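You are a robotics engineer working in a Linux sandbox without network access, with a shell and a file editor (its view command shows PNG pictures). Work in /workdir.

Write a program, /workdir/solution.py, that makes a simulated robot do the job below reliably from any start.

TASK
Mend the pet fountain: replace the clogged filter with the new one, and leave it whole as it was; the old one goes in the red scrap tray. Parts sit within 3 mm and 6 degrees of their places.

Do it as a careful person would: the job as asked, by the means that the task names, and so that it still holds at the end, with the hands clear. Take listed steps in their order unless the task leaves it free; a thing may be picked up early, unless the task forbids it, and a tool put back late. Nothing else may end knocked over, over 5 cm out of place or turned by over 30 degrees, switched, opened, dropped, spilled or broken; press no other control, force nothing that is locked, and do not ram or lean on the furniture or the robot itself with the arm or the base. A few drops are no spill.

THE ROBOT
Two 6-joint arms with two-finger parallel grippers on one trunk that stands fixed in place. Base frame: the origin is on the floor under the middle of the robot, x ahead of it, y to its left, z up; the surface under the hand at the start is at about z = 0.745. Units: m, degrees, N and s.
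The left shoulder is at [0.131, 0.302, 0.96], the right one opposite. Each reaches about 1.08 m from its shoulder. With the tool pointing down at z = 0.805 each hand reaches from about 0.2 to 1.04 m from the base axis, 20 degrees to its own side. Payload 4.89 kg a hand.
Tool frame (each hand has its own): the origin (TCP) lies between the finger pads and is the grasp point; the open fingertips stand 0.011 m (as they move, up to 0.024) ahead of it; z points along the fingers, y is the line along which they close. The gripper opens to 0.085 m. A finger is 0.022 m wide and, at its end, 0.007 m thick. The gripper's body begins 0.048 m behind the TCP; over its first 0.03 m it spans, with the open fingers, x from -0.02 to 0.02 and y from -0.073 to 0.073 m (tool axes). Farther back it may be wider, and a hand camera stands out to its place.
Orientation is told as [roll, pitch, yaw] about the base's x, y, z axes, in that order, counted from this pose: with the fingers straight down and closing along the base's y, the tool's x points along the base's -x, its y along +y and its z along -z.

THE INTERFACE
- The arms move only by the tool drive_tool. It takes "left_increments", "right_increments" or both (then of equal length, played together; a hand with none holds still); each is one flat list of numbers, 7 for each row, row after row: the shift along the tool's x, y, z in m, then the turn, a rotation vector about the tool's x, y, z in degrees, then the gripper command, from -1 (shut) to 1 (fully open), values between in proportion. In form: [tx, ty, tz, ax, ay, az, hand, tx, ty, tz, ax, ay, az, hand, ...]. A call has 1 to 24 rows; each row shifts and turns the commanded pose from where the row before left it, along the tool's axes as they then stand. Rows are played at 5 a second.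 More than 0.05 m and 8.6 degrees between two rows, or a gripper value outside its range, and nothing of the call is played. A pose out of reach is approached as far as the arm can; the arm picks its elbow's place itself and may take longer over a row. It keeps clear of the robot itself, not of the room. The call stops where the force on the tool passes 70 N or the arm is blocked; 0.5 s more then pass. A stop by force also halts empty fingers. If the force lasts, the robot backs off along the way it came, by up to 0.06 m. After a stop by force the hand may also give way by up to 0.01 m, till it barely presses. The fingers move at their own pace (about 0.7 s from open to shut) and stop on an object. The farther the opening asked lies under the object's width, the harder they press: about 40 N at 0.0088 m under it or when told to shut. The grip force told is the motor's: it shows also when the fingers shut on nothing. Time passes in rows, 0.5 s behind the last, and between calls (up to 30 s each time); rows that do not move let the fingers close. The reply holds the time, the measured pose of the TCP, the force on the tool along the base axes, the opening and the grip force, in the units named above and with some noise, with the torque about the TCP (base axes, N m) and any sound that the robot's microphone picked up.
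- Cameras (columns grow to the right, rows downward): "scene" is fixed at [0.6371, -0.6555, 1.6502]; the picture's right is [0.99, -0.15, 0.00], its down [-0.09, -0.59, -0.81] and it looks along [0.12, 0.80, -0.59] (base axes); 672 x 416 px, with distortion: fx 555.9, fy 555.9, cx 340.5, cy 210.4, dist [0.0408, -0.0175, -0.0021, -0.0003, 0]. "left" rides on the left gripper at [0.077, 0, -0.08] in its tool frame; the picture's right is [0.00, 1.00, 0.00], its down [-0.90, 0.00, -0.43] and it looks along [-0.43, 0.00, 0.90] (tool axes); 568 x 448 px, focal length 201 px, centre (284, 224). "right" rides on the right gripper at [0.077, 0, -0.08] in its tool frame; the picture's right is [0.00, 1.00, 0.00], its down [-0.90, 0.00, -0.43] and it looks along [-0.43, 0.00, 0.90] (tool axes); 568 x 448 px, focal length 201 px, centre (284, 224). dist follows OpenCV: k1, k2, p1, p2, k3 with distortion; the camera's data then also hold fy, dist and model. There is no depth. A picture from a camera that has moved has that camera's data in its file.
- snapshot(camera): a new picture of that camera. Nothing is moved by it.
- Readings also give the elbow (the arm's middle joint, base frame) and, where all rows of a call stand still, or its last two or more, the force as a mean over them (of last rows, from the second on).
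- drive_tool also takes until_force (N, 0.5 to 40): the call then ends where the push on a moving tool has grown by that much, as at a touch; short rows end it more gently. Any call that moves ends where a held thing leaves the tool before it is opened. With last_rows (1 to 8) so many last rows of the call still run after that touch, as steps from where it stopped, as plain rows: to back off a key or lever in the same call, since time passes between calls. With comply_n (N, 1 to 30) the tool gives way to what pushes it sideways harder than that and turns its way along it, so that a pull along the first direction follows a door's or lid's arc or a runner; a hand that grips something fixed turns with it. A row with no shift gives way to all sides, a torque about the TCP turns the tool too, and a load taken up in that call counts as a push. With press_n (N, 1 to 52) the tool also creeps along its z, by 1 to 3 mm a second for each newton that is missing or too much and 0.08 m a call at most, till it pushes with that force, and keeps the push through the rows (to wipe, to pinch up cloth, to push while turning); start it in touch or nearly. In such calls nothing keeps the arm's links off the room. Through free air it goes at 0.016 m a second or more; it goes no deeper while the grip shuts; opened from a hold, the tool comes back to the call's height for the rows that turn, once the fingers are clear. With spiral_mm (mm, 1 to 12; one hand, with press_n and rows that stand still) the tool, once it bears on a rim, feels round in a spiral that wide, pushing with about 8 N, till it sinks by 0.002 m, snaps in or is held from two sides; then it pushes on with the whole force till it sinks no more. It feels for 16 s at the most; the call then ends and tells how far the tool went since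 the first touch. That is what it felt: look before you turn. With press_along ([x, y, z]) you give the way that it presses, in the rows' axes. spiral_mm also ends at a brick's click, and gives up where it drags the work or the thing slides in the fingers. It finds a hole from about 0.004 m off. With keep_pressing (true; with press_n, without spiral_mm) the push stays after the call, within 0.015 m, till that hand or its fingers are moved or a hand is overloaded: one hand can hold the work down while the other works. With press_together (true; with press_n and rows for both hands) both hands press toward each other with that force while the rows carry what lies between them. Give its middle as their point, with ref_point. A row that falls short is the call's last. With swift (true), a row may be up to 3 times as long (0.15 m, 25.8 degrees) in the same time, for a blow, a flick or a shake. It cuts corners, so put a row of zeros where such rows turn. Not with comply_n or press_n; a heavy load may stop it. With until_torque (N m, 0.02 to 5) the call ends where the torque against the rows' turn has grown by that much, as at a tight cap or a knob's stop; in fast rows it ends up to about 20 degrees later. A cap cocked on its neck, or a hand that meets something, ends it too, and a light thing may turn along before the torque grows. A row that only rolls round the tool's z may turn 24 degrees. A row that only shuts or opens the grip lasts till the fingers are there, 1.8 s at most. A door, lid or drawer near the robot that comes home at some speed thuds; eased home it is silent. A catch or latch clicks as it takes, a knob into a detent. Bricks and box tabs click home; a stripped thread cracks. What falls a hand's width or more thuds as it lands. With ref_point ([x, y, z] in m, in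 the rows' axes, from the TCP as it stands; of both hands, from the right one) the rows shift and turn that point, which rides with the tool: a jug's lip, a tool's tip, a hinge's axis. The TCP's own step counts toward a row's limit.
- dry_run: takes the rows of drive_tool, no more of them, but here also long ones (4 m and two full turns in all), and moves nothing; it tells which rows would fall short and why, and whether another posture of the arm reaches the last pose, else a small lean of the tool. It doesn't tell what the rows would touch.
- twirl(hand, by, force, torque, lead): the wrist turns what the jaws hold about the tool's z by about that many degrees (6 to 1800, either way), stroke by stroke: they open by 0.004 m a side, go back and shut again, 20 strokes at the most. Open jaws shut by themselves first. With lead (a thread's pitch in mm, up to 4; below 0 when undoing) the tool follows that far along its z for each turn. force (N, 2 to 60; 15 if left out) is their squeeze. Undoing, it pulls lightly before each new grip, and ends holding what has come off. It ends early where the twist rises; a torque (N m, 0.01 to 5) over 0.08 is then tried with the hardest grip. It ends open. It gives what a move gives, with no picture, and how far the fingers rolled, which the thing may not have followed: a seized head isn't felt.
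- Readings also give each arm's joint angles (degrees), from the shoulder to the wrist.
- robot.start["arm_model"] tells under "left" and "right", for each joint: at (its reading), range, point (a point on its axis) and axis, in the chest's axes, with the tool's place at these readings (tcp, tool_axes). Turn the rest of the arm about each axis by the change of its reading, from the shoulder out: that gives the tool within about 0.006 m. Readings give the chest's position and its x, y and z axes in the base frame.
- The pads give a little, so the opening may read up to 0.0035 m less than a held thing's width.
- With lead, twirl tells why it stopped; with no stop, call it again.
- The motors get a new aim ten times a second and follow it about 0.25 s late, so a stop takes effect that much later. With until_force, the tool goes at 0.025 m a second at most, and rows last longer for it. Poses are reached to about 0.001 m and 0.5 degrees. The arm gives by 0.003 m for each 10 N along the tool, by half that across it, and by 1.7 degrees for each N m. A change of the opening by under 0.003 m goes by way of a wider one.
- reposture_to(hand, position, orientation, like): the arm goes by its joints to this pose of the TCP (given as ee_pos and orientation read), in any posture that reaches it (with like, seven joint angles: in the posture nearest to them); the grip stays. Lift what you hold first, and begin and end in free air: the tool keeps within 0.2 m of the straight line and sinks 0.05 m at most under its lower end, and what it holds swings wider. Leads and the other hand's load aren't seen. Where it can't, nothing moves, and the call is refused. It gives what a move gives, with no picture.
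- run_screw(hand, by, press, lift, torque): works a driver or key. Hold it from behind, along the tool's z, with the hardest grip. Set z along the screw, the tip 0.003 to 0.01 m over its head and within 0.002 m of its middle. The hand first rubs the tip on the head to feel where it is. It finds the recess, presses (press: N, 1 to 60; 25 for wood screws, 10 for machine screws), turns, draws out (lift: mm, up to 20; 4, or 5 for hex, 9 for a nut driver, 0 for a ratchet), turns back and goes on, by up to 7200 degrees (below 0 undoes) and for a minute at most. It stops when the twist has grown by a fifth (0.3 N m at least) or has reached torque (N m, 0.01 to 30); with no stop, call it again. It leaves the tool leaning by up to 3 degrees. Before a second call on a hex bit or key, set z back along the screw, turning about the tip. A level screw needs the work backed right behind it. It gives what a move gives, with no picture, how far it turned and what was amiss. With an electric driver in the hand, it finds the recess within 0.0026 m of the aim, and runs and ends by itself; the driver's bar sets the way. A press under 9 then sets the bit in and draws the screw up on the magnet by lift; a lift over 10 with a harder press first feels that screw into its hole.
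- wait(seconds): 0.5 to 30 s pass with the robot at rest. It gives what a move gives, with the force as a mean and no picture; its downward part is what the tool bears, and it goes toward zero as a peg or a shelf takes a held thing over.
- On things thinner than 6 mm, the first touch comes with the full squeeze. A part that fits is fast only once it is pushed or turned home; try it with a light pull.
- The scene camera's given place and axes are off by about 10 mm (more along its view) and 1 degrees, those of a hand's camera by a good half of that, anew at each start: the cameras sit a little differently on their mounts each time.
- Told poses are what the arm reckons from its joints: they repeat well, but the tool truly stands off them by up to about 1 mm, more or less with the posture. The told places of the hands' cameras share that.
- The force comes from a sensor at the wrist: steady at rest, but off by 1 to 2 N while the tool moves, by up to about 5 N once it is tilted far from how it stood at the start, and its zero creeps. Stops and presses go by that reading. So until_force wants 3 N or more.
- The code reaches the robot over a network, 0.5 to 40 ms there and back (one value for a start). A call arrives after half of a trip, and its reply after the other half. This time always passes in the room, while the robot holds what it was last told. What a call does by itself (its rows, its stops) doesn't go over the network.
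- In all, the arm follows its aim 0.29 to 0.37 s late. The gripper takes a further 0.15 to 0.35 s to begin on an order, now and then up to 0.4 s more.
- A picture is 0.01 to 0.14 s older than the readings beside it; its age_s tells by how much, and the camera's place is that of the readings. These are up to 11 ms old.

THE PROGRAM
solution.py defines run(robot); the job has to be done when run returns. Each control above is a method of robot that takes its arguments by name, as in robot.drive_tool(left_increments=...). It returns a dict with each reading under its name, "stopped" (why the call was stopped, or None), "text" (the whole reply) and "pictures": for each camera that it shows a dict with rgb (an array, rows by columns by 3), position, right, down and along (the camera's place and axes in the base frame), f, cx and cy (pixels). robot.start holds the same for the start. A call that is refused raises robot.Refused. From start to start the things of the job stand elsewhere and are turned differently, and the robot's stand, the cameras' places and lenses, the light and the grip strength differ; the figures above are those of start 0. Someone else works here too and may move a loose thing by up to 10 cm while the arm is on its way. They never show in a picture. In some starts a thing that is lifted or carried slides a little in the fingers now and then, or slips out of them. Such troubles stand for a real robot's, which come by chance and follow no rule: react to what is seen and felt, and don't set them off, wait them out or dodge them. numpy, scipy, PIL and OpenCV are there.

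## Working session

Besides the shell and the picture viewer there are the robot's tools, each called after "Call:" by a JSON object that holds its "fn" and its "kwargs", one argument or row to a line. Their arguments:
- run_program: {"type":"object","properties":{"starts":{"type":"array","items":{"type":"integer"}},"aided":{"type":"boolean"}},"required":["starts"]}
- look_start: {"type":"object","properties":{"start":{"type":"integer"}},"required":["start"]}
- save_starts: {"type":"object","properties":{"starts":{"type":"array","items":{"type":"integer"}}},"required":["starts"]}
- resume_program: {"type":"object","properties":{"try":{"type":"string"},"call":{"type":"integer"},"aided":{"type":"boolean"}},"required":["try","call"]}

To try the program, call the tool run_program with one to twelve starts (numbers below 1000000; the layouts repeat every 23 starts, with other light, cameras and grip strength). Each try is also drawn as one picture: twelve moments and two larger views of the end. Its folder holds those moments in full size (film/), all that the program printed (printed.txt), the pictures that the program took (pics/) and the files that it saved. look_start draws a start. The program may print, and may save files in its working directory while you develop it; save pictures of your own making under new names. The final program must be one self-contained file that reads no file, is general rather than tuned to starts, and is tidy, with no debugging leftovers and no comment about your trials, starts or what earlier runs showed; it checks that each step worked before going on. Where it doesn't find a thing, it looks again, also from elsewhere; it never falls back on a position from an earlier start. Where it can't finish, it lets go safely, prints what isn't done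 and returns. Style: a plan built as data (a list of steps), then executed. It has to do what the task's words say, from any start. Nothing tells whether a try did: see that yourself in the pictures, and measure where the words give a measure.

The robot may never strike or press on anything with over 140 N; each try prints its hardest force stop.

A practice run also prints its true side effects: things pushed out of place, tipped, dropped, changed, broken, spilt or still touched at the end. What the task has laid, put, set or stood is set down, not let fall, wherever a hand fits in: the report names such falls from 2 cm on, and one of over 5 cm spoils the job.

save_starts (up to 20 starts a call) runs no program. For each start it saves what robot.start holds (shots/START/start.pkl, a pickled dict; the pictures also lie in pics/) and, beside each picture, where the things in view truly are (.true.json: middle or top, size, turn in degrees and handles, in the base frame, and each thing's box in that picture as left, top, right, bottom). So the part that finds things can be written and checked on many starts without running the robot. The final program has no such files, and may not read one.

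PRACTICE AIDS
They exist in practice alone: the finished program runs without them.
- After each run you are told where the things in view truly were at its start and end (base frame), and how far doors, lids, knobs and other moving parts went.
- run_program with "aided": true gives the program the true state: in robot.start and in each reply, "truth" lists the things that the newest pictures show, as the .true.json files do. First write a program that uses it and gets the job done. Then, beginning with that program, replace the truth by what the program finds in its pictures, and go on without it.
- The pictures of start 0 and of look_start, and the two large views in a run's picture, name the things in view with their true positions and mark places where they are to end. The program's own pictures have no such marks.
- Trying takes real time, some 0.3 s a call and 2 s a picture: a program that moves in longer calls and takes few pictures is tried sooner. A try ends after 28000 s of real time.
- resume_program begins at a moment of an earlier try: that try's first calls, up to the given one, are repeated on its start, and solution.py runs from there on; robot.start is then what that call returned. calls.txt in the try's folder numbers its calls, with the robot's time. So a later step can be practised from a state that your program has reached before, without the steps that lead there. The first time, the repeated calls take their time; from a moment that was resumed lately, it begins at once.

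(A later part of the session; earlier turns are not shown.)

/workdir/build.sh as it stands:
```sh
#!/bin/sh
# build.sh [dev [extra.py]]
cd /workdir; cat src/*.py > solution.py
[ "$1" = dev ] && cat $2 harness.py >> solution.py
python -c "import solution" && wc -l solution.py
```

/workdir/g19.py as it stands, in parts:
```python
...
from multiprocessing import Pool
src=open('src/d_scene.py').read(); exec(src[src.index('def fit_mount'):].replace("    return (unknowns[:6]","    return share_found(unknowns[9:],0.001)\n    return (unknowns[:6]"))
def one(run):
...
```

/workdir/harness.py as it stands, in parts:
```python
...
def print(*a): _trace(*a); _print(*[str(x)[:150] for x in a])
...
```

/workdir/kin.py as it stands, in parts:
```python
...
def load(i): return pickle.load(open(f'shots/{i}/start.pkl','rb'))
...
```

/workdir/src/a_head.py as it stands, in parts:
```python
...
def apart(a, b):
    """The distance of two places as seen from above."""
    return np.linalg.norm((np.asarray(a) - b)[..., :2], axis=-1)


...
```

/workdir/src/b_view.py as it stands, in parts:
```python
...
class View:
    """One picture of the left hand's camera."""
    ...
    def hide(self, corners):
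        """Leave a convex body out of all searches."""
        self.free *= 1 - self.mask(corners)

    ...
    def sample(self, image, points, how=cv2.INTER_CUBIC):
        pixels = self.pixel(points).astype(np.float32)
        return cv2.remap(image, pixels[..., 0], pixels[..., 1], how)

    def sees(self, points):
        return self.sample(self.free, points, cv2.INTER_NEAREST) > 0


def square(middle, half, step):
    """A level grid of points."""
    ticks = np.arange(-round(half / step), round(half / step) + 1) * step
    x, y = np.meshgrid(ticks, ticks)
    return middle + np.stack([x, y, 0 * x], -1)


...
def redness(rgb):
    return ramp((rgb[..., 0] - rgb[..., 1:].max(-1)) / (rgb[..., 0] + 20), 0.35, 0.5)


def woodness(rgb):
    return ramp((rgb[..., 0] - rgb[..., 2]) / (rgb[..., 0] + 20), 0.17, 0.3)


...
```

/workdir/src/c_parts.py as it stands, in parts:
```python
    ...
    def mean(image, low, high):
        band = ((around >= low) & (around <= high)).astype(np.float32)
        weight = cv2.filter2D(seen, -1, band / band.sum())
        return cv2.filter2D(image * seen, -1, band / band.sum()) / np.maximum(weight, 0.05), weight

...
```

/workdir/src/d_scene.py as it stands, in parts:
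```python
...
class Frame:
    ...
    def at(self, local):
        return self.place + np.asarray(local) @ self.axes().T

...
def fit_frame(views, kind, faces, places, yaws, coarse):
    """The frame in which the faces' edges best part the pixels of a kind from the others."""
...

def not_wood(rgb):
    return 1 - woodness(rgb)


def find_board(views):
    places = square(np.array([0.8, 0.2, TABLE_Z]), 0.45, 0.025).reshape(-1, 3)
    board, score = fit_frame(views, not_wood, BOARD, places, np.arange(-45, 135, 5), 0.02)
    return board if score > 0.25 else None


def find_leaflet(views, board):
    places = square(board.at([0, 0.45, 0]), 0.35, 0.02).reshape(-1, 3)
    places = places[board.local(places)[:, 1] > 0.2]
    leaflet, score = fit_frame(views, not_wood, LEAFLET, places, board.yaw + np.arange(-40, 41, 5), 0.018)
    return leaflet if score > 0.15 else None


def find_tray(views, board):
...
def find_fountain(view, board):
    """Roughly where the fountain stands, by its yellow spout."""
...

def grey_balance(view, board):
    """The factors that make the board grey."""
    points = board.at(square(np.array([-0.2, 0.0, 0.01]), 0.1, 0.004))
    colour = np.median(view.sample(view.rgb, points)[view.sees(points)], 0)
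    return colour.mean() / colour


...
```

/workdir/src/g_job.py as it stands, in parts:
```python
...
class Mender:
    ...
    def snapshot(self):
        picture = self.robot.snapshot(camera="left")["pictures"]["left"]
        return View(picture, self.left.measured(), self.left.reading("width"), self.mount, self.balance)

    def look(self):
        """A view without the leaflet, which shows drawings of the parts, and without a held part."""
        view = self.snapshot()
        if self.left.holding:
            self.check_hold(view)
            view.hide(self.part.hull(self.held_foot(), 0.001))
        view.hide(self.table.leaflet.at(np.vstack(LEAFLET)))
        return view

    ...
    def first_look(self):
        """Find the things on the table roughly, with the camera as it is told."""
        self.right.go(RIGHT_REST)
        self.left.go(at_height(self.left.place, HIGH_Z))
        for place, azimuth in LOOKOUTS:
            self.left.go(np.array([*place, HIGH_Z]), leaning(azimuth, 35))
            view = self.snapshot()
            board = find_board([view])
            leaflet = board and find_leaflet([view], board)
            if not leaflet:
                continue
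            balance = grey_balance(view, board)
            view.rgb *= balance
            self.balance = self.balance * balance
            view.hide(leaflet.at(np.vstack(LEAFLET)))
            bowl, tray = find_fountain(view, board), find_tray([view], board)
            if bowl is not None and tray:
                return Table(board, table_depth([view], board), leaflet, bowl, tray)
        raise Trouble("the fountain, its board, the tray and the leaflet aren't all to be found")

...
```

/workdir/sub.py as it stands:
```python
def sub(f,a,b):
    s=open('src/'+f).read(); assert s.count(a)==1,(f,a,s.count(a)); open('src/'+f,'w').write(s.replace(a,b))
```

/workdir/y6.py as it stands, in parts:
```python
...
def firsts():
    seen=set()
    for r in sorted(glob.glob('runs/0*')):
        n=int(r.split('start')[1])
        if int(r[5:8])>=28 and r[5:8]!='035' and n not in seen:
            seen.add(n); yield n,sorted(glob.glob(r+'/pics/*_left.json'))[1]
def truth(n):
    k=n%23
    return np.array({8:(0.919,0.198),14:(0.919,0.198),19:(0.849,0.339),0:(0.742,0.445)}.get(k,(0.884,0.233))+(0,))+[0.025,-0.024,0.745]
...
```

```bash
cd /workdir && cp -r src src_bak_1010 && python - <<'EOF'
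from sub import sub
sub('d_scene.py','''def not_wood(rgb):
    return 1 - woodness(rgb)
''','''def not_wood(rgb):
    return np.maximum(1 - woodness(rgb), redness(rgb))
''')
sub('d_scene.py','''def grey_balance(view, board):
    """The factors that make the board grey."""
    points = board.at(square(np.array([-0.2, 0.0, 0.01]), 0.1, 0.004))
    colour = np.median(view.sample(view.rgb, points)[view.sees(points)], 0)
    return colour.mean() / colour
''','''def pale_colours(view):
    """The colours of a view that are bright and have little tint."""
    colours = view.rgb[view.free > 0]
    light = colours.mean(1)
    return colours[(light > 0.6 * np.median(light)) & (np.ptp(colours, axis=1) < 0.25 * colours.max(1))]


def board_colours(view, board):
    points = board.at(square(np.array([-0.2, 0.0, 0.01]), 0.1, 0.004))
    return view.sample(view.rgb, points)[view.sees(points)]
''')
sub('g_job.py','''    def look(self):
''','''    def make_grey(self, view, colours):
        """Balance this view and all later ones so that these colours are grey on the whole."""
        if len(colours):
            colour = np.median(colours, 0)
            view.rgb *= colour.mean() / colour
            self.balance = self.balance * colour.mean() / colour

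    def look(self):
''')
sub('g_job.py','''            view = self.snapshot()
            board = find_board([view])
''','''            view = self.snapshot()
            self.make_grey(view, pale_colours(view))
            board = find_board([view])
''')
sub('g_job.py','''            balance = grey_balance(view, board)
            view.rgb *= balance
            self.balance = self.balance * balance
''','''            self.make_grey(view, board_colours(view, board))
''')
EOF
cat src/*.py > cand.py && cat > y12.py <<'EOF'
import sys,json,glob,numpy as np,cv2
import cand as N, final_041 as O
from y6 import firsts,truth
def view(M,f):
    d=json.load(open(f)); d['rgb']=cv2.imread(f[:-4]+'png')[:,:,::-1]
    r,dn,al=(np.array(d[k]) for k in('right','down','along')); z=-0.43*dn+0.9*al; z/=np.linalg.norm(z); ax=np.stack([np.cross(r,z),r,z],1)
    return M.View(d,(np.array(d['position'])-ax@M.CAMERA,ax),0.085,np.zeros(6),1.0)
P=N.square(np.array([0.8,0.2,N.TABLE_Z]),0.45,0.025).reshape(-1,3)
for n,f in list(firsts())[int(sys.argv[1])::2]:
    m=N.Mender.__new__(N.Mender); m.balance=1.0
    v=view(N,f); m.make_grey(v,N.pale_colours(v)); b1=m.balance.copy()
    board=N.find_board([v]); leaf=board and N.find_leaflet([v],board)
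    if not leaf: print(n,'FAIL',board); continue
    s=N.fit_frame([v],N.not_wood,N.BOARD,P[N.apart(P,board.place)<0.05],np.arange(30,65,5),0.02)[1]
    m.make_grey(v,N.board_colours(v,board)); v.hide(leaf.at(np.vstack(N.LEAFLET)))
    bowl,tray=N.find_fountain(v,board),N.find_tray([v],board)
    w=view(O,f); ob=O.find_board([w]); ol=ob and O.find_leaflet([w],ob)
    dl=(1000*N.apart(ol.place,leaf.place),ol.yaw-leaf.yaw) if ol else (-1,0)
    db=np.abs(O.grey_balance(w,board)/m.balance-1).max()
    print(n,'board %.0f %.1f score %.2f old %.0f leaflet_vs_old %.0f %.1f bal %.3f bowl %s tray %s'%(1000*N.apart(board.place,truth(n)),board.yaw,s,1000*N.apart(ob.place,truth(n)) if ob else -1,*dl,db,
      None if bowl is None else round(1000*N.apart(bowl,truth(n))),tray and round(1000*N.apart(tray.place,truth(n)))),m.balance.dtype,flush=True)
EOF
(python y12.py 0 >y12_0.txt & python y12.py 1 >y12_1.txt; wait) 2>&1 | tail; cat y12_?.txt | wc -l; grep -c "FAIL\|None" y12_?.txt; echo worst board; cat y12_?.txt | sort -k3 -n -r | head -4; echo worst score; cat y12_?.txt | sort -k6 -n | head -4; echo leaflet;  cat y12_?.txt | sort -k10 -n -r | head -8; echo bal; cat y12_?.txt | sort -k13 -n -r | head -3; echo bowl; cat y12_?.txt | sort -k15 -n -r | head -3
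```

```text
149
y12_0.txt:0
y12_1.txt:0
worst board
183 board 30 45.0 score 0.32 old 27 leaflet_vs_old 3 0.9 bal 0.000 bowl 32 tray 297 float32
123 board 29 45.0 score 0.43 old 26 leaflet_vs_old 2 0.3 bal 0.000 bowl 36 tray 298 float32
110 board 27 45.6 score 0.30 old 27 leaflet_vs_old 0 0.1 bal 0.000 bowl 39 tray 296 float32
115 board 23 45.9 score 0.40 old 23 leaflet_vs_old 1 0.1 bal 0.000 bowl 46 tray 292 float32
worst score
110 board 27 45.6 score 0.30 old 27 leaflet_vs_old 0 0.1 bal 0.000 bowl 39 tray 296 float32
188 board 16 44.6 score 0.30 old 1 leaflet_vs_old 1 -0.0 bal 0.001 bowl 36 tray 285 float32
183 board 30 45.0 score 0.32 old 27 leaflet_vs_old 3 0.9 bal 0.000 bowl 32 tray 297 float32
85 board 18 45.1 score 0.34 old 17 leaflet_vs_old 1 0.2 bal 0.000 bowl 25 tray 277 float32
leaflet
192 board 2 45.2 score 0.45 old 310 leaflet_vs_old 414 -0.3 bal 0.000 bowl 39 tray 254 float32
195 board 12 45.3 score 0.57 old 395 leaflet_vs_old 408 1.0 bal 0.000 bowl 47 tray 246 float32
111 board 16 45.4 score 0.36 old 13 leaflet_vs_old 4 -0.2 bal 0.001 bowl 41 tray 287 float32
184 board 11 44.8 score 0.57 old 10 leaflet_vs_old 3 0.3 bal 0.001 bowl 28 tray 256 float32
183 board 30 45.0 score 0.32 old 27 leaflet_vs_old 3 0.9 bal 0.000 bowl 32 tray 297 float32
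159 board 10 44.4 score 0.56 old 9 leaflet_vs_old 3 0.3 bal 0.001 bowl 35 tray 270 float32
130 board 18 44.3 score 0.46 old 9 leaflet_vs_old 3 0.7 bal 0.001 bowl 37 tray 289 float32
100 board 4 45.6 score 0.51 old 3 leaflet_vs_old 3 0.0 bal 0.001 bowl 41 tray 278 float32
bal
66 board 12 45.7 score 0.59 old 10 leaflet_vs_old 2 0.3 bal 0.002 bowl 43 tray 249 float32
99 board 17 44.9 score 0.55 old 17 leaflet_vs_old 2 -0.4 bal 0.001 bowl 50 tray 288 float32
96 board 2 45.0 score 0.61 old 2 leaflet_vs_old 2 0.2 bal 0.001 bowl 38 tray 255 float32
bowl
173 board 18 44.7 score 0.43 old 17 leaflet_vs_old 0 -0.1 bal 0.000 bowl 54 tray 231 float32
107 board 16 44.9 score 0.41 old 14 leaflet_vs_old 0 -0.0 bal 0.000 bowl 54 tray 236 float32
136 board 15 45.0 score 0.40 old 15 leaflet_vs_old 0 0.0 bal 0.000 bowl 53 tray 249 float32
```

```bash
cd /workdir && python - <<'EOF'
from sub import sub
sub('d_scene.py','return board if score > 0.25 else None','return board if score > 0.2 else None')
EOF
./build.sh && awk 'length>120' src/*.py; diff final_041.py solution.py; python -m pyflakes solution.py 2>/dev/null; md5sum solution.py
```

```text
1863 solution.py
770c770
<     return 1 - woodness(rgb)
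---
>     return np.maximum(1 - woodness(rgb), redness(rgb))
776c776
<     return board if score > 0.25 else None
---
>     return board if score > 0.2 else None
814,815c814,821
< def grey_balance(view, board):
<     """The factors that make the board grey."""
---
> def pale_colours(view):
>     """The colours of a view that are bright and have little tint."""
>     colours = view.rgb[view.free > 0]
>     light = colours.mean(1)
>     return colours[(light > 0.6 * np.median(light)) & (np.ptp(colours, axis=1) < 0.25 * colours.max(1))]
> 
> 
> def board_colours(view, board):
817,818c823
<     colour = np.median(view.sample(view.rgb, points)[view.sees(points)], 0)
<     return colour.mean() / colour
---
>     return view.sample(view.rgb, points)[view.sees(points)]
1347a1353,1359
>     def make_grey(self, view, colours):
>         """Balance this view and all later ones so that these colours are grey on the whole."""
>         if len(colours):
>             colour = np.median(colours, 0)
>             view.rgb *= colour.mean() / colour
>             self.balance = self.balance * colour.mean() / colour
> 
1697a1710
>             self.make_grey(view, pale_colours(view))
1702,1704c1715
<             balance = grey_balance(view, board)
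<             view.rgb *= balance
<             self.balance = self.balance * balance
---
>             self.make_grey(view, board_colours(view, board))
e31caac210b8ba7e743e8b2097b45bbd  solution.py
```

Call:
{"fn": "run_program", "kwargs": {
  "starts": [227,228,229,230,231,232,233,234,235,236,237,238]
}}

```text
start 227: the program ran to its end; ended at 341 s after 237 calls; force stops 0; side effects: none; picture: runs/042_start227/film.png
truly, at the start (base frame, m): new filter middle [0.764, -0.048, 0.764], turned -66.0 degrees; drinking disc middle [0.884, 0.233, 0.815], turned 45.0 degrees; blue fountain dome middle [0.884, 0.233, 0.837], turned 45.0 degrees; yellow spout middle [0.884, 0.233, 0.86], turned 45.0 degrees; pet scrap top [1.085, 0.414, 0.759], turned 45.0 degrees; pet fountain leaflet middle [0.684, 0.434, 0.878], turned 41.0 degrees
truly, at the end (base frame, m): drinking disc middle [0.884, 0.234, 0.815], turned 44.0 degrees; blue fountain dome middle [0.883, 0.234, 0.837], turned 47.0 degrees; yellow spout middle [0.884, 0.233, 0.86], turned 45.0 degrees; clogged filter middle [1.07, 0.399, 0.768], turned 50.0 degrees; pet scrap top [1.085, 0.414, 0.759], turned 45.0 degrees
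Again: fit the new filter, as the new filter has moved.
The fountain is whole, with the new filter; the clogged one lies in the scrap tray.

start 228: the program ran to its end; ended at 282 s after 198 calls; force stops 0; side effects: none; picture: runs/042_start228/film.png
truly, at the start (base frame, m): new filter middle [0.66, 0.052, 0.764], turned 64.0 degrees; drinking disc middle [0.884, 0.234, 0.815], turned 45.0 degrees; blue fountain dome middle [0.884, 0.234, 0.837], turned 45.0 degrees; yellow spout middle [0.884, 0.234, 0.86], turned 45.0 degrees; pet scrap top [1.085, 0.414, 0.759], turned 45.0 degrees
truly, at the end (base frame, m): drinking disc middle [0.883, 0.234, 0.815], turned 45.0 degrees; blue fountain dome middle [0.883, 0.233, 0.837], turned 46.0 degrees; yellow spout middle [0.884, 0.234, 0.86], turned 46.0 degrees; clogged filter middle [1.066, 0.401, 0.768], turned 52.0 degrees; pet scrap top [1.083, 0.416, 0.759], turned 44.0 degrees
The fountain is whole, with the new filter; the clogged one lies in the scrap tray.

start 229: the program ran to its end; ended at 299 s after 208 calls; force stops 0; side effects: none; picture: runs/042_start229/film.png
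truly, at the start (base frame, m): new filter middle [0.765, -0.017, 0.764], turned 145.0 degrees; drinking disc middle [0.884, 0.233, 0.815], turned 45.0 degrees; blue fountain dome middle [0.884, 0.233, 0.837], turned 45.0 degrees; yellow spout middle [0.884, 0.233, 0.86], turned 45.0 degrees; pet scrap top [1.085, 0.414, 0.759], turned 45.0 degrees; pet fountain leaflet middle [0.662, 0.454, 0.878], turned 53.0 degrees
truly, at the end (base frame, m): drinking disc middle [0.883, 0.234, 0.815], turned 45.0 degrees; blue fountain dome middle [0.884, 0.233, 0.837], turned 45.0 degrees; yellow spout middle [0.884, 0.233, 0.86], turned 45.0 degrees; clogged filter middle [1.07, 0.399, 0.768], turned 51.0 degrees; pet scrap top [1.085, 0.414, 0.759], turned 45.0 degrees
Again: fit the new filter, as the new filter has moved.
The fountain is whole, with the new filter; the clogged one lies in the scrap tray.

start 230: the program ran to its end; ended at 215 s after 169 calls; force stops 0; side effects: none; picture: runs/042_start230/film.png
truly, at the start (base frame, m): new filter middle [0.508, 0.173, 0.754], turned -21.0 degrees; drinking disc middle [0.742, 0.446, 0.815], turned 45.0 degrees; blue fountain dome middle [0.742, 0.446, 0.837], turned 45.0 degrees; yellow spout middle [0.742, 0.446, 0.86], turned 45.0 degrees; pet scrap top [0.944, 0.626, 0.759], turned 45.0 degrees; pet fountain leaflet middle [0.591, 0.775, 0.878], turned 55.0 degrees; pet fountain bowl middle [0.742, 0.446, 0.807], turned 45.0 degrees; grey pet board middle [0.767, 0.421, 0.75], turned 45.0 degrees
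truly, at the end (base frame, m): drinking disc middle [0.743, 0.446, 0.815], turned 46.0 degrees; blue fountain dome middle [0.742, 0.446, 0.837], turned 47.0 degrees; yellow spout middle [0.742, 0.446, 0.86], turned 48.0 degrees; clogged filter middle [0.93, 0.612, 0.768], turned 50.0 degrees; pet scrap top [0.944, 0.626, 0.759], turned 45.0 degrees
The fountain is whole, with the new filter; the clogged one lies in the scrap tray.

start 231: the program ran to its end; ended at 308 s after 209 calls; force stops 0; side effects: none; picture: runs/042_start231/film.png
truly, at the start (base frame, m): new filter middle [0.717, 0.045, 0.764], turned 49.0 degrees; drinking disc middle [0.884, 0.233, 0.815], turned 45.0 degrees; blue fountain dome middle [0.884, 0.233, 0.837], turned 45.0 degrees; yellow spout middle [0.884, 0.233, 0.86], turned 45.0 degrees; pet scrap top [1.085, 0.414, 0.759], turned 45.0 degrees; pet fountain leaflet middle [0.702, 0.493, 0.878], turned 30.0 degrees
truly, at the end (base frame, m): drinking disc middle [0.884, 0.233, 0.815], turned 30.0 degrees; blue fountain dome middle [0.884, 0.233, 0.837], turned 44.0 degrees; yellow spout middle [0.884, 0.233, 0.86], turned 45.0 degrees; clogged filter middle [1.069, 0.401, 0.768], turned 50.0 degrees; pet scrap top [1.084, 0.414, 0.759], turned 45.0 degrees
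Again: take off the disc, as it slipped out of the fingers.
The fountain is whole, with the new filter; the clogged one lies in the scrap tray.

start 232: the program ran to its end; ended at 298 s after 200 calls; force stops 0; side effects: none; picture: runs/042_start232/film.png
truly, at the start (base frame, m): new filter middle [0.695, 0.111, 0.764], turned 45.0 degrees; drinking disc middle [0.884, 0.233, 0.815], turned 45.0 degrees; blue fountain dome middle [0.884, 0.233, 0.837], turned 45.0 degrees; yellow spout middle [0.884, 0.233, 0.86], turned 45.0 degrees; pet scrap top [1.085, 0.414, 0.759], turned 45.0 degrees
truly, at the end (base frame, m): drinking disc middle [0.883, 0.234, 0.815], turned 45.0 degrees; blue fountain dome middle [0.884, 0.234, 0.837], turned 44.0 degrees; yellow spout middle [0.884, 0.233, 0.86], turned 44.0 degrees; clogged filter middle [1.067, 0.4, 0.768], turned 50.0 degrees; pet scrap top [1.084, 0.415, 0.759], turned 45.0 degrees
The fountain is whole, with the new filter; the clogged one lies in the scrap tray.

start 233: the program ran to its end; ended at 345 s after 245 calls; force stops 0; side effects: none; picture: runs/042_start233/film.png
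truly, at the start (base frame, m): new filter middle [0.668, 0.024, 0.764], turned -165.0 degrees; drinking disc middle [0.884, 0.233, 0.815], turned 45.0 degrees; blue fountain dome middle [0.884, 0.233, 0.837], turned 45.0 degrees; yellow spout middle [0.884, 0.233, 0.86], turned 45.0 degrees; pet scrap top [1.085, 0.414, 0.759], turned 45.0 degrees
truly, at the end (base frame, m): drinking disc middle [0.884, 0.233, 0.815], turned 15.0 degrees; blue fountain dome middle [0.884, 0.233, 0.837], turned 42.0 degrees; yellow spout middle [0.884, 0.233, 0.86], turned 43.0 degrees; clogged filter middle [1.071, 0.4, 0.768], turned 50.0 degrees; pet scrap top [1.085, 0.414, 0.759], turned 45.0 degrees
Again: fit the disc, as the disc has moved.
The fountain is whole, with the new filter; the clogged one lies in the scrap tray.

start 234: the program ran to its end; ended at 351 s after 237 calls; force stops 0; side effects: none; picture: runs/042_start234/film.png
truly, at the start (base frame, m): new filter middle [0.701, 0.062, 0.764], turned 31.0 degrees; drinking disc middle [0.884, 0.233, 0.815], turned 45.0 degrees; blue fountain dome middle [0.884, 0.233, 0.837], turned 45.0 degrees; yellow spout middle [0.884, 0.233, 0.86], turned 45.0 degrees; pet scrap top [1.085, 0.414, 0.759], turned 45.0 degrees; pet fountain leaflet middle [0.706, 0.488, 0.878], turned 27.0 degrees
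truly, at the end (base frame, m): drinking disc middle [0.884, 0.234, 0.815], turned 44.0 degrees; blue fountain dome middle [0.884, 0.233, 0.837], turned 43.0 degrees; yellow spout middle [0.884, 0.233, 0.86], turned 47.0 degrees; clogged filter middle [1.066, 0.402, 0.768], turned 50.0 degrees; pet scrap top [1.083, 0.416, 0.759], turned 44.0 degrees
Again: take off the dome, as it slipped out of the fingers.
Again: fit the cage, as it slipped out of the fingers.
The fountain is whole, with the new filter; the clogged one lies in the scrap tray.

start 235: the program ran to its end; ended at 323 s after 228 calls; force stops 0; side effects: none; picture: runs/042_start235/film.png
truly, at the start (base frame, m): new filter middle [0.778, -0.074, 0.764], turned -173.0 degrees; drinking disc middle [0.884, 0.233, 0.815], turned 45.0 degrees; blue fountain dome middle [0.884, 0.233, 0.837], turned 45.0 degrees; yellow spout middle [0.884, 0.233, 0.86], turned 45.0 degrees; pet scrap top [1.085, 0.414, 0.759], turned 45.0 degrees
truly, at the end (base frame, m): drinking disc middle [0.883, 0.234, 0.815], turned 45.0 degrees; blue fountain dome middle [0.883, 0.234, 0.837], turned 44.0 degrees; yellow spout middle [0.884, 0.233, 0.86], turned 45.0 degrees; clogged filter middle [1.067, 0.4, 0.768], turned 50.0 degrees; pet scrap top [1.083, 0.415, 0.759], turned 45.0 degrees
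The fountain is whole, with the new filter; the clogged one lies in the scrap tray.

start 236: the program ran to its end; ended at 399 s after 270 calls; force stops 0; side effects: none; picture: runs/042_start236/film.png
truly, at the start (base frame, m): new filter middle [0.766, 0.063, 0.764], turned 59.0 degrees; drinking disc middle [0.884, 0.234, 0.815], turned 45.0 degrees; blue fountain dome middle [0.884, 0.234, 0.837], turned 45.0 degrees; yellow spout middle [0.884, 0.234, 0.86], turned 45.0 degrees; pet scrap top [1.085, 0.414, 0.759], turned 45.0 degrees; pet fountain leaflet middle [0.714, 0.507, 0.878], turned 61.0 degrees
truly, at the end (base frame, m): drinking disc middle [0.884, 0.234, 0.815], turned 30.0 degrees; blue fountain dome middle [0.884, 0.235, 0.837], turned 45.0 degrees; yellow spout middle [0.883, 0.234, 0.86], turned 43.0 degrees; clogged filter middle [1.069, 0.4, 0.768], turned 45.0 degrees; pet scrap top [1.085, 0.415, 0.759], turned 45.0 degrees
Again: push the spout home, as it slipped out of the fingers.
The fountain is whole, with the new filter; the clogged one lies in the scrap tray.

start 237: the program ran to its end; ended at 310 s after 208 calls; force stops 0; side effects: none; picture: runs/042_start237/film.png
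truly, at the start (base frame, m): new filter middle [0.703, 0.042, 0.764], turned 131.0 degrees; drinking disc middle [0.884, 0.233, 0.815], turned 45.0 degrees; blue fountain dome middle [0.884, 0.233, 0.837], turned 45.0 degrees; yellow spout middle [0.884, 0.233, 0.86], turned 45.0 degrees; pet scrap top [1.085, 0.414, 0.759], turned 45.0 degrees
truly, at the end (base frame, m): drinking disc middle [0.883, 0.234, 0.815], turned 46.0 degrees; blue fountain dome middle [0.883, 0.233, 0.837], turned 46.0 degrees; yellow spout middle [0.884, 0.233, 0.86], turned 46.0 degrees; clogged filter middle [1.068, 0.402, 0.768], turned 47.0 degrees; pet scrap top [1.084, 0.415, 0.759], turned 45.0 degrees
The fountain is whole, with the new filter; the clogged one lies in the scrap tray.

start 238: the program ran to its end; ended at 335 s after 236 calls; force stops 0; side effects: none; picture: runs/042_start238/film.png
truly, at the start (base frame, m): new filter middle [0.789, -0.129, 0.764], turned 132.0 degrees; drinking disc middle [0.919, 0.198, 0.815], turned 45.0 degrees; blue fountain dome middle [0.919, 0.198, 0.837], turned 45.0 degrees; yellow spout middle [0.919, 0.198, 0.86], turned 45.0 degrees; pet scrap top [1.121, 0.378, 0.759], turned 45.0 degrees
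truly, at the end (base frame, m): drinking disc middle [0.92, 0.198, 0.815], turned 45.0 degrees; blue fountain dome middle [0.919, 0.198, 0.837], turned 43.0 degrees; yellow spout middle [0.919, 0.198, 0.86], turned 44.0 degrees; clogged filter middle [1.104, 0.363, 0.768], turned 37.0 degrees; pet scrap top [1.12, 0.379, 0.759], turned 45.0 degrees
Again: fit the new filter, as it slipped out of the fingers.
Again: fit the new filter, as it slipped out of the fingers.
The fountain is whole, with the new filter; the clogged one lies in the scrap tray.
```

View /workdir/runs/042_start238/film.png

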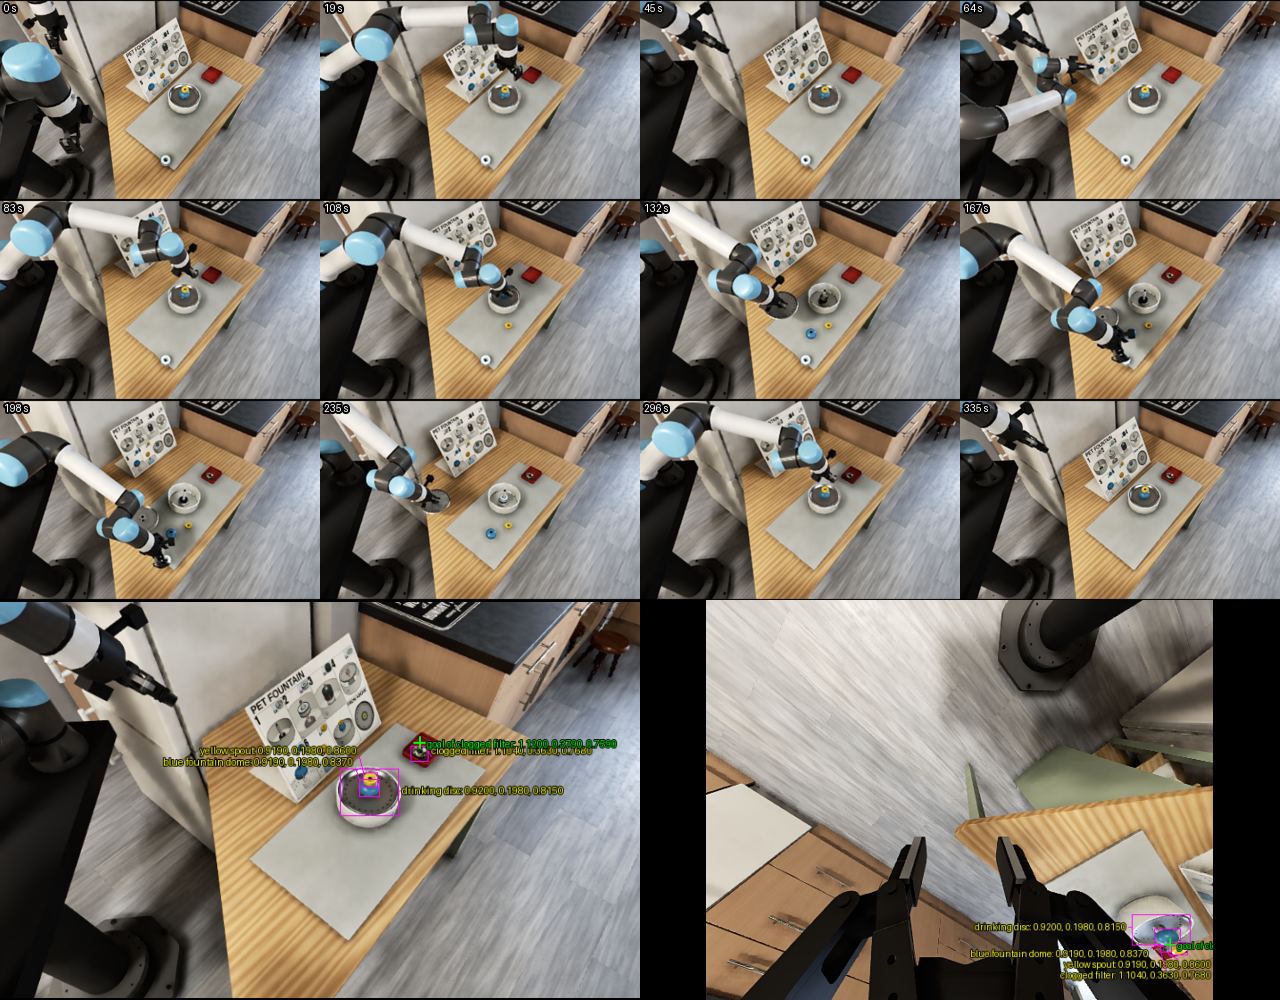

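View /workdir/runs/042_start236/film.png

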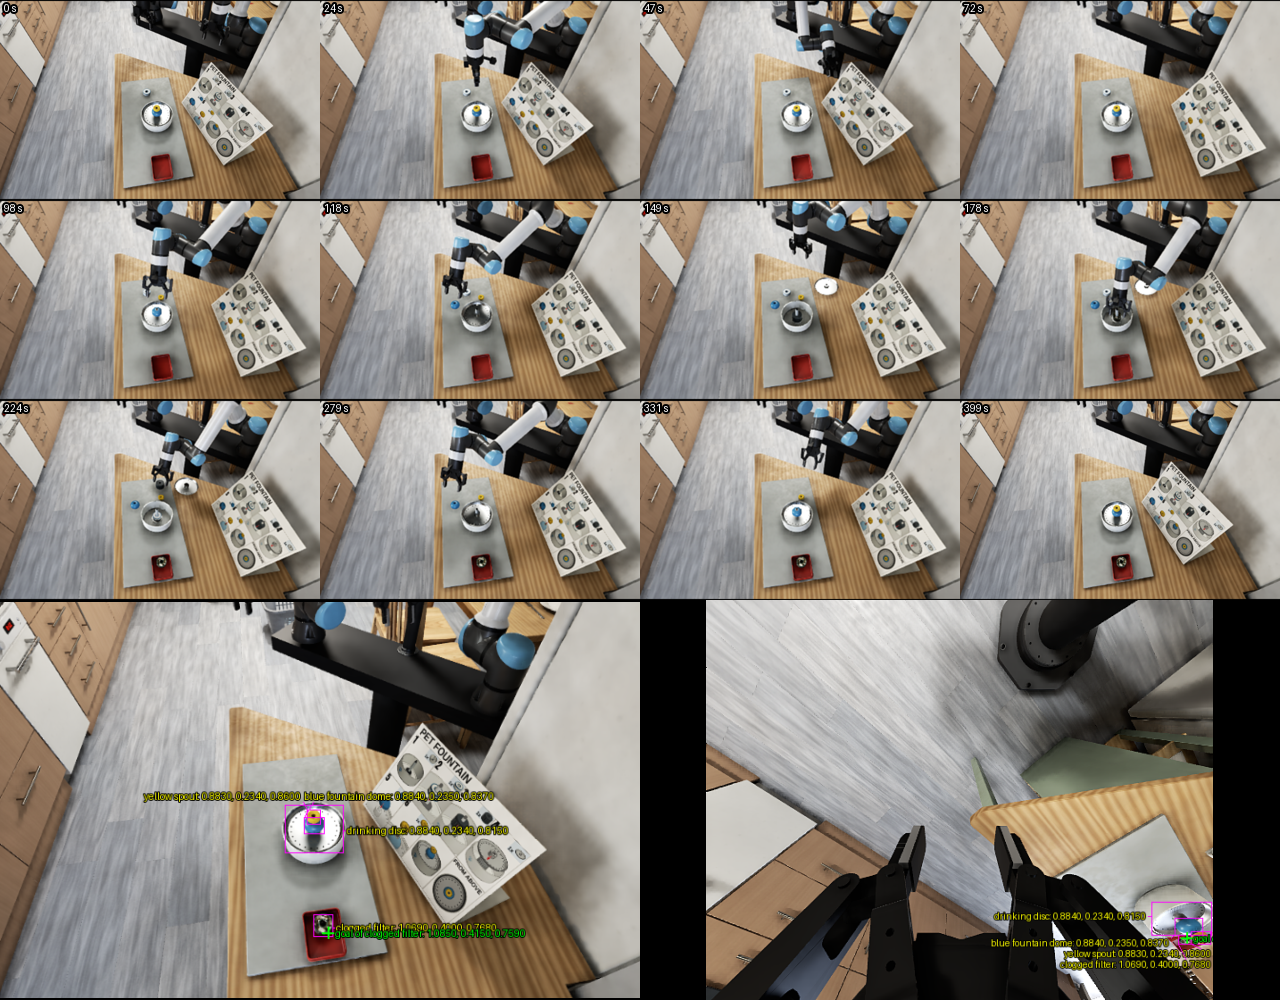

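```bash
cd /workdir && cp solution.py final_042.py && cp -r src src_bak_1040 && ls runs/042_start236/film runs/042_start236/pics | tr '\n' ' '; echo; head -c 1500 runs/042_start236/calls.txt
```

```text
runs/042_start236/film: 00_0s.png 01_24s.png 02_47s.png 03_72s.png 04_98s.png 05_118s.png 06_149s.png 07_178s.png 08_224s.png 09_279s.png 10_331s.png 11_399s.png  runs/042_start236/pics: 000_left.json 000_left.png 000_right.json 000_right.png 000_scene.json 000_scene.png 005_left.json 005_left.png 007_left.json 007_left.png 011_left.json 011_left.png 013_left.json 013_left.png 016_left.json 016_left.png 018_left.json 018_left.png 021_left.json 021_left.png 023_left.json 023_left.png 025_left.json 025_left.png 028_left.json 028_left.png 030_left.json 030_left.png 033_left.json 033_left.png 037_left.json 037_left.png 051_left.json 051_left.png 053_left.json 053_left.png 056_left.json 056_left.png 058_left.json 058_left.png 060_left.json 060_left.png 065_left.json 065_left.png 071_left.json 071_left.png 075_left.json 075_left.png 077_left.json 077_left.png 079_left.json 079_left.png 084_left.json 084_left.png 091_left.json 091_left.png 094_left.json 094_left.png 096_left.json 096_left.png 099_left.json 099_left.png 106_left.json 106_left.png 112_left.json 112_left.png 118_left.json 118_left.png 120_left.json 120_left.png 122_left.json 122_left.png 127_left.json 127_left.png 133_left.json 133_left.png 136_left.json 136_left.png 138_left.json 138_left.png 141_left.json 141_left.png 145_left.json 145_left.png 147_left.json 147_left.png 152_left.json 152_left.png 156_left.json 156_left.png 158_left.json 158_left.png 161_left.json 161_left.png 165_left.json 165_left.png 171_left.json 171_left.png 175_left.json 175_left.png 177_left.json 177_left.png 180_left.json 180_left.png 184_left.json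 184_left.png 190_left.json 190_left.png 196_left.json 196_left.png 199_left.json 199_left.png 201_left.json 201_left.png 208_left.json 208_left.png 210_left.json 210_left.png 213_left.json 213_left.png 217_left.json 217_left.png 221_left.json 221_left.png 223_left.json 223_left.png 225_left.json 225_left.png 229_left.json 229_left.png 231_left.json 231_left.png 237_left.json 237_left.png 240_left.json 240_left.png 242_left.json 242_left.png 244_left.json 244_left.png 252_left.json 252_left.png 255_left.json 255_left.png 261_left.json 261_left.png 266_left.json 266_left.png 270_left.json 270_left.png 274_left.json 274_left.png 276_left.json 276_left.png 278_left.json 278_left.png 283_left.json 283_left.png 285_left.json 285_left.png 290_left.json 290_left.png 294_left.json 294_left.png 298_left.json 298_left.png 309_left.json 309_left.png 
1 2.5 s drive_tool
2 4.0 s drive_tool
3 8.7 s drive_tool
4 8.7 s snapshot
5 11.7 s drive_tool
6 11.8 s snapshot
7 14.2 s drive_tool
8 16.5 s drive_tool
9 16.5 s snapshot
10 17.9 s drive_tool
11 17.9 s snapshot
12 19.3 s drive_tool
13 19.3 s snapshot
14 21.5 s drive_tool
15 21.5 s snapshot
16 24.4 s drive_tool
17 24.5 s snapshot
18 27.0 s drive_tool
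19 27.1 s snapshot
20 28.6 s drive_tool
21 28.6 s snapshot
22 34.2 s drive_tool
23 34.2 s snapshot
24 36.3 s drive_tool
25 36.4 s snapshot
26 40.9 s drive_tool
27 40.9 s snapshot
28 45.8 s drive_tool
29 46.9 s drive_tool
30 46.9 s snapshot
31 51.3 s drive_tool
32 53.0 s drive_tool
33 56.3 s drive_tool
34 59.6 s drive_tool
35 62.9 s drive_tool
36 64.6 s drive_tool
37 66.3 s drive_tool
38 67.4 s drive_tool
39 72.4 s drive_tool
40 72.5 s snapshot
41 75.4 s drive_tool
42 75.4 s snapshot
43 78.0 s drive_tool
44 78.0 s snapshot
45 79.2 s drive_tool
46 79.2 s snapshot
47 81.9 s drive_tool
48 82.0 s snapshot
49 84.1 s drive_tool
50 85.2 s drive_tool
51 87.4 s drive_tool
52 87.5 s snapshot
53 89.0 s drive_tool
54 92.1 s drive_tool
55 93.4 s drive_tool
56 94.9 s drive_tool
57 94.9 s snapshot
58 96.8 s drive_tool
59 98.4 s drive_tool
60 98.5 s snapshot
61 99.6 s drive_tool
62 99.7 s snapshot
63 102.3 s drive_tool
64 102.4 s snapshot
65 104.4 s drive_tool
66 105.8 s drive_tool
67 109.1 s drive_tool
68 109.2 s snapshot
69 111.6 s drive_tool
70 114.8 s drive_tool
71 116.3 s drive_tool
72 117.8 s drive_tool
73 117.8 s snapshot
74 119.0 s drive_to
```

```bash
cd /workdir && python - <<'EOF'
import cv2,glob,numpy as np
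tiles=[]
for r in sorted(glob.glob('runs/042_*')):
    fs=sorted(glob.glob(r+'/film/*.png')); a,b=(cv2.resize(cv2.imread(f),(448,277),interpolation=cv2.INTER_AREA) for f in (fs[0],fs[-1]))
    t=np.hstack([a,b]); cv2.putText(t,r[-3:],(5,20),0,0.7,(0,255,255),2); tiles.append(t)
cv2.imwrite('ends042.png',np.vstack([np.hstack(tiles[i:i+2]) for i in range(0,12,2)]))
EOF
md5sum solution.py runs/042_start227/solution.py; grep -n "open(\|pickle\|json\|imwrite\|imread\|truth\|import " solution.py; grep -n -i "#.*\(start [0-9]\|trial\|run [0-9]\|debug\|todo\)" solution.py; awk 'length>120' solution.py; python - <<'EOF'
import ast,re
s=open('/workdir/solution.py').read(); t=ast.parse(s)
names=[n.name for n in ast.walk(t) if isinstance(n,(ast.FunctionDef,ast.ClassDef))]+[x.id for n in t.body if isinstance(n,ast.Assign) for tg in n.targets for x in ast.walk(tg) if isinstance(x,ast.Name)]
print('unused:',[n for n in names if len(re.findall(r'\b'+n+r'\b',s))<2])
EOF
```

```text
e31caac210b8ba7e743e8b2097b45bbd  solution.py
e31caac210b8ba7e743e8b2097b45bbd  runs/042_start227/solution.py
7:from contextlib import suppress
8:from copy import copy
9:from dataclasses import dataclass
10:from functools import cache
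12:import cv2
13:import numpy as np
14:from scipy.optimize import least_squares, minimize
15:from scipy.spatial.transform import Rotation
unused: []
```

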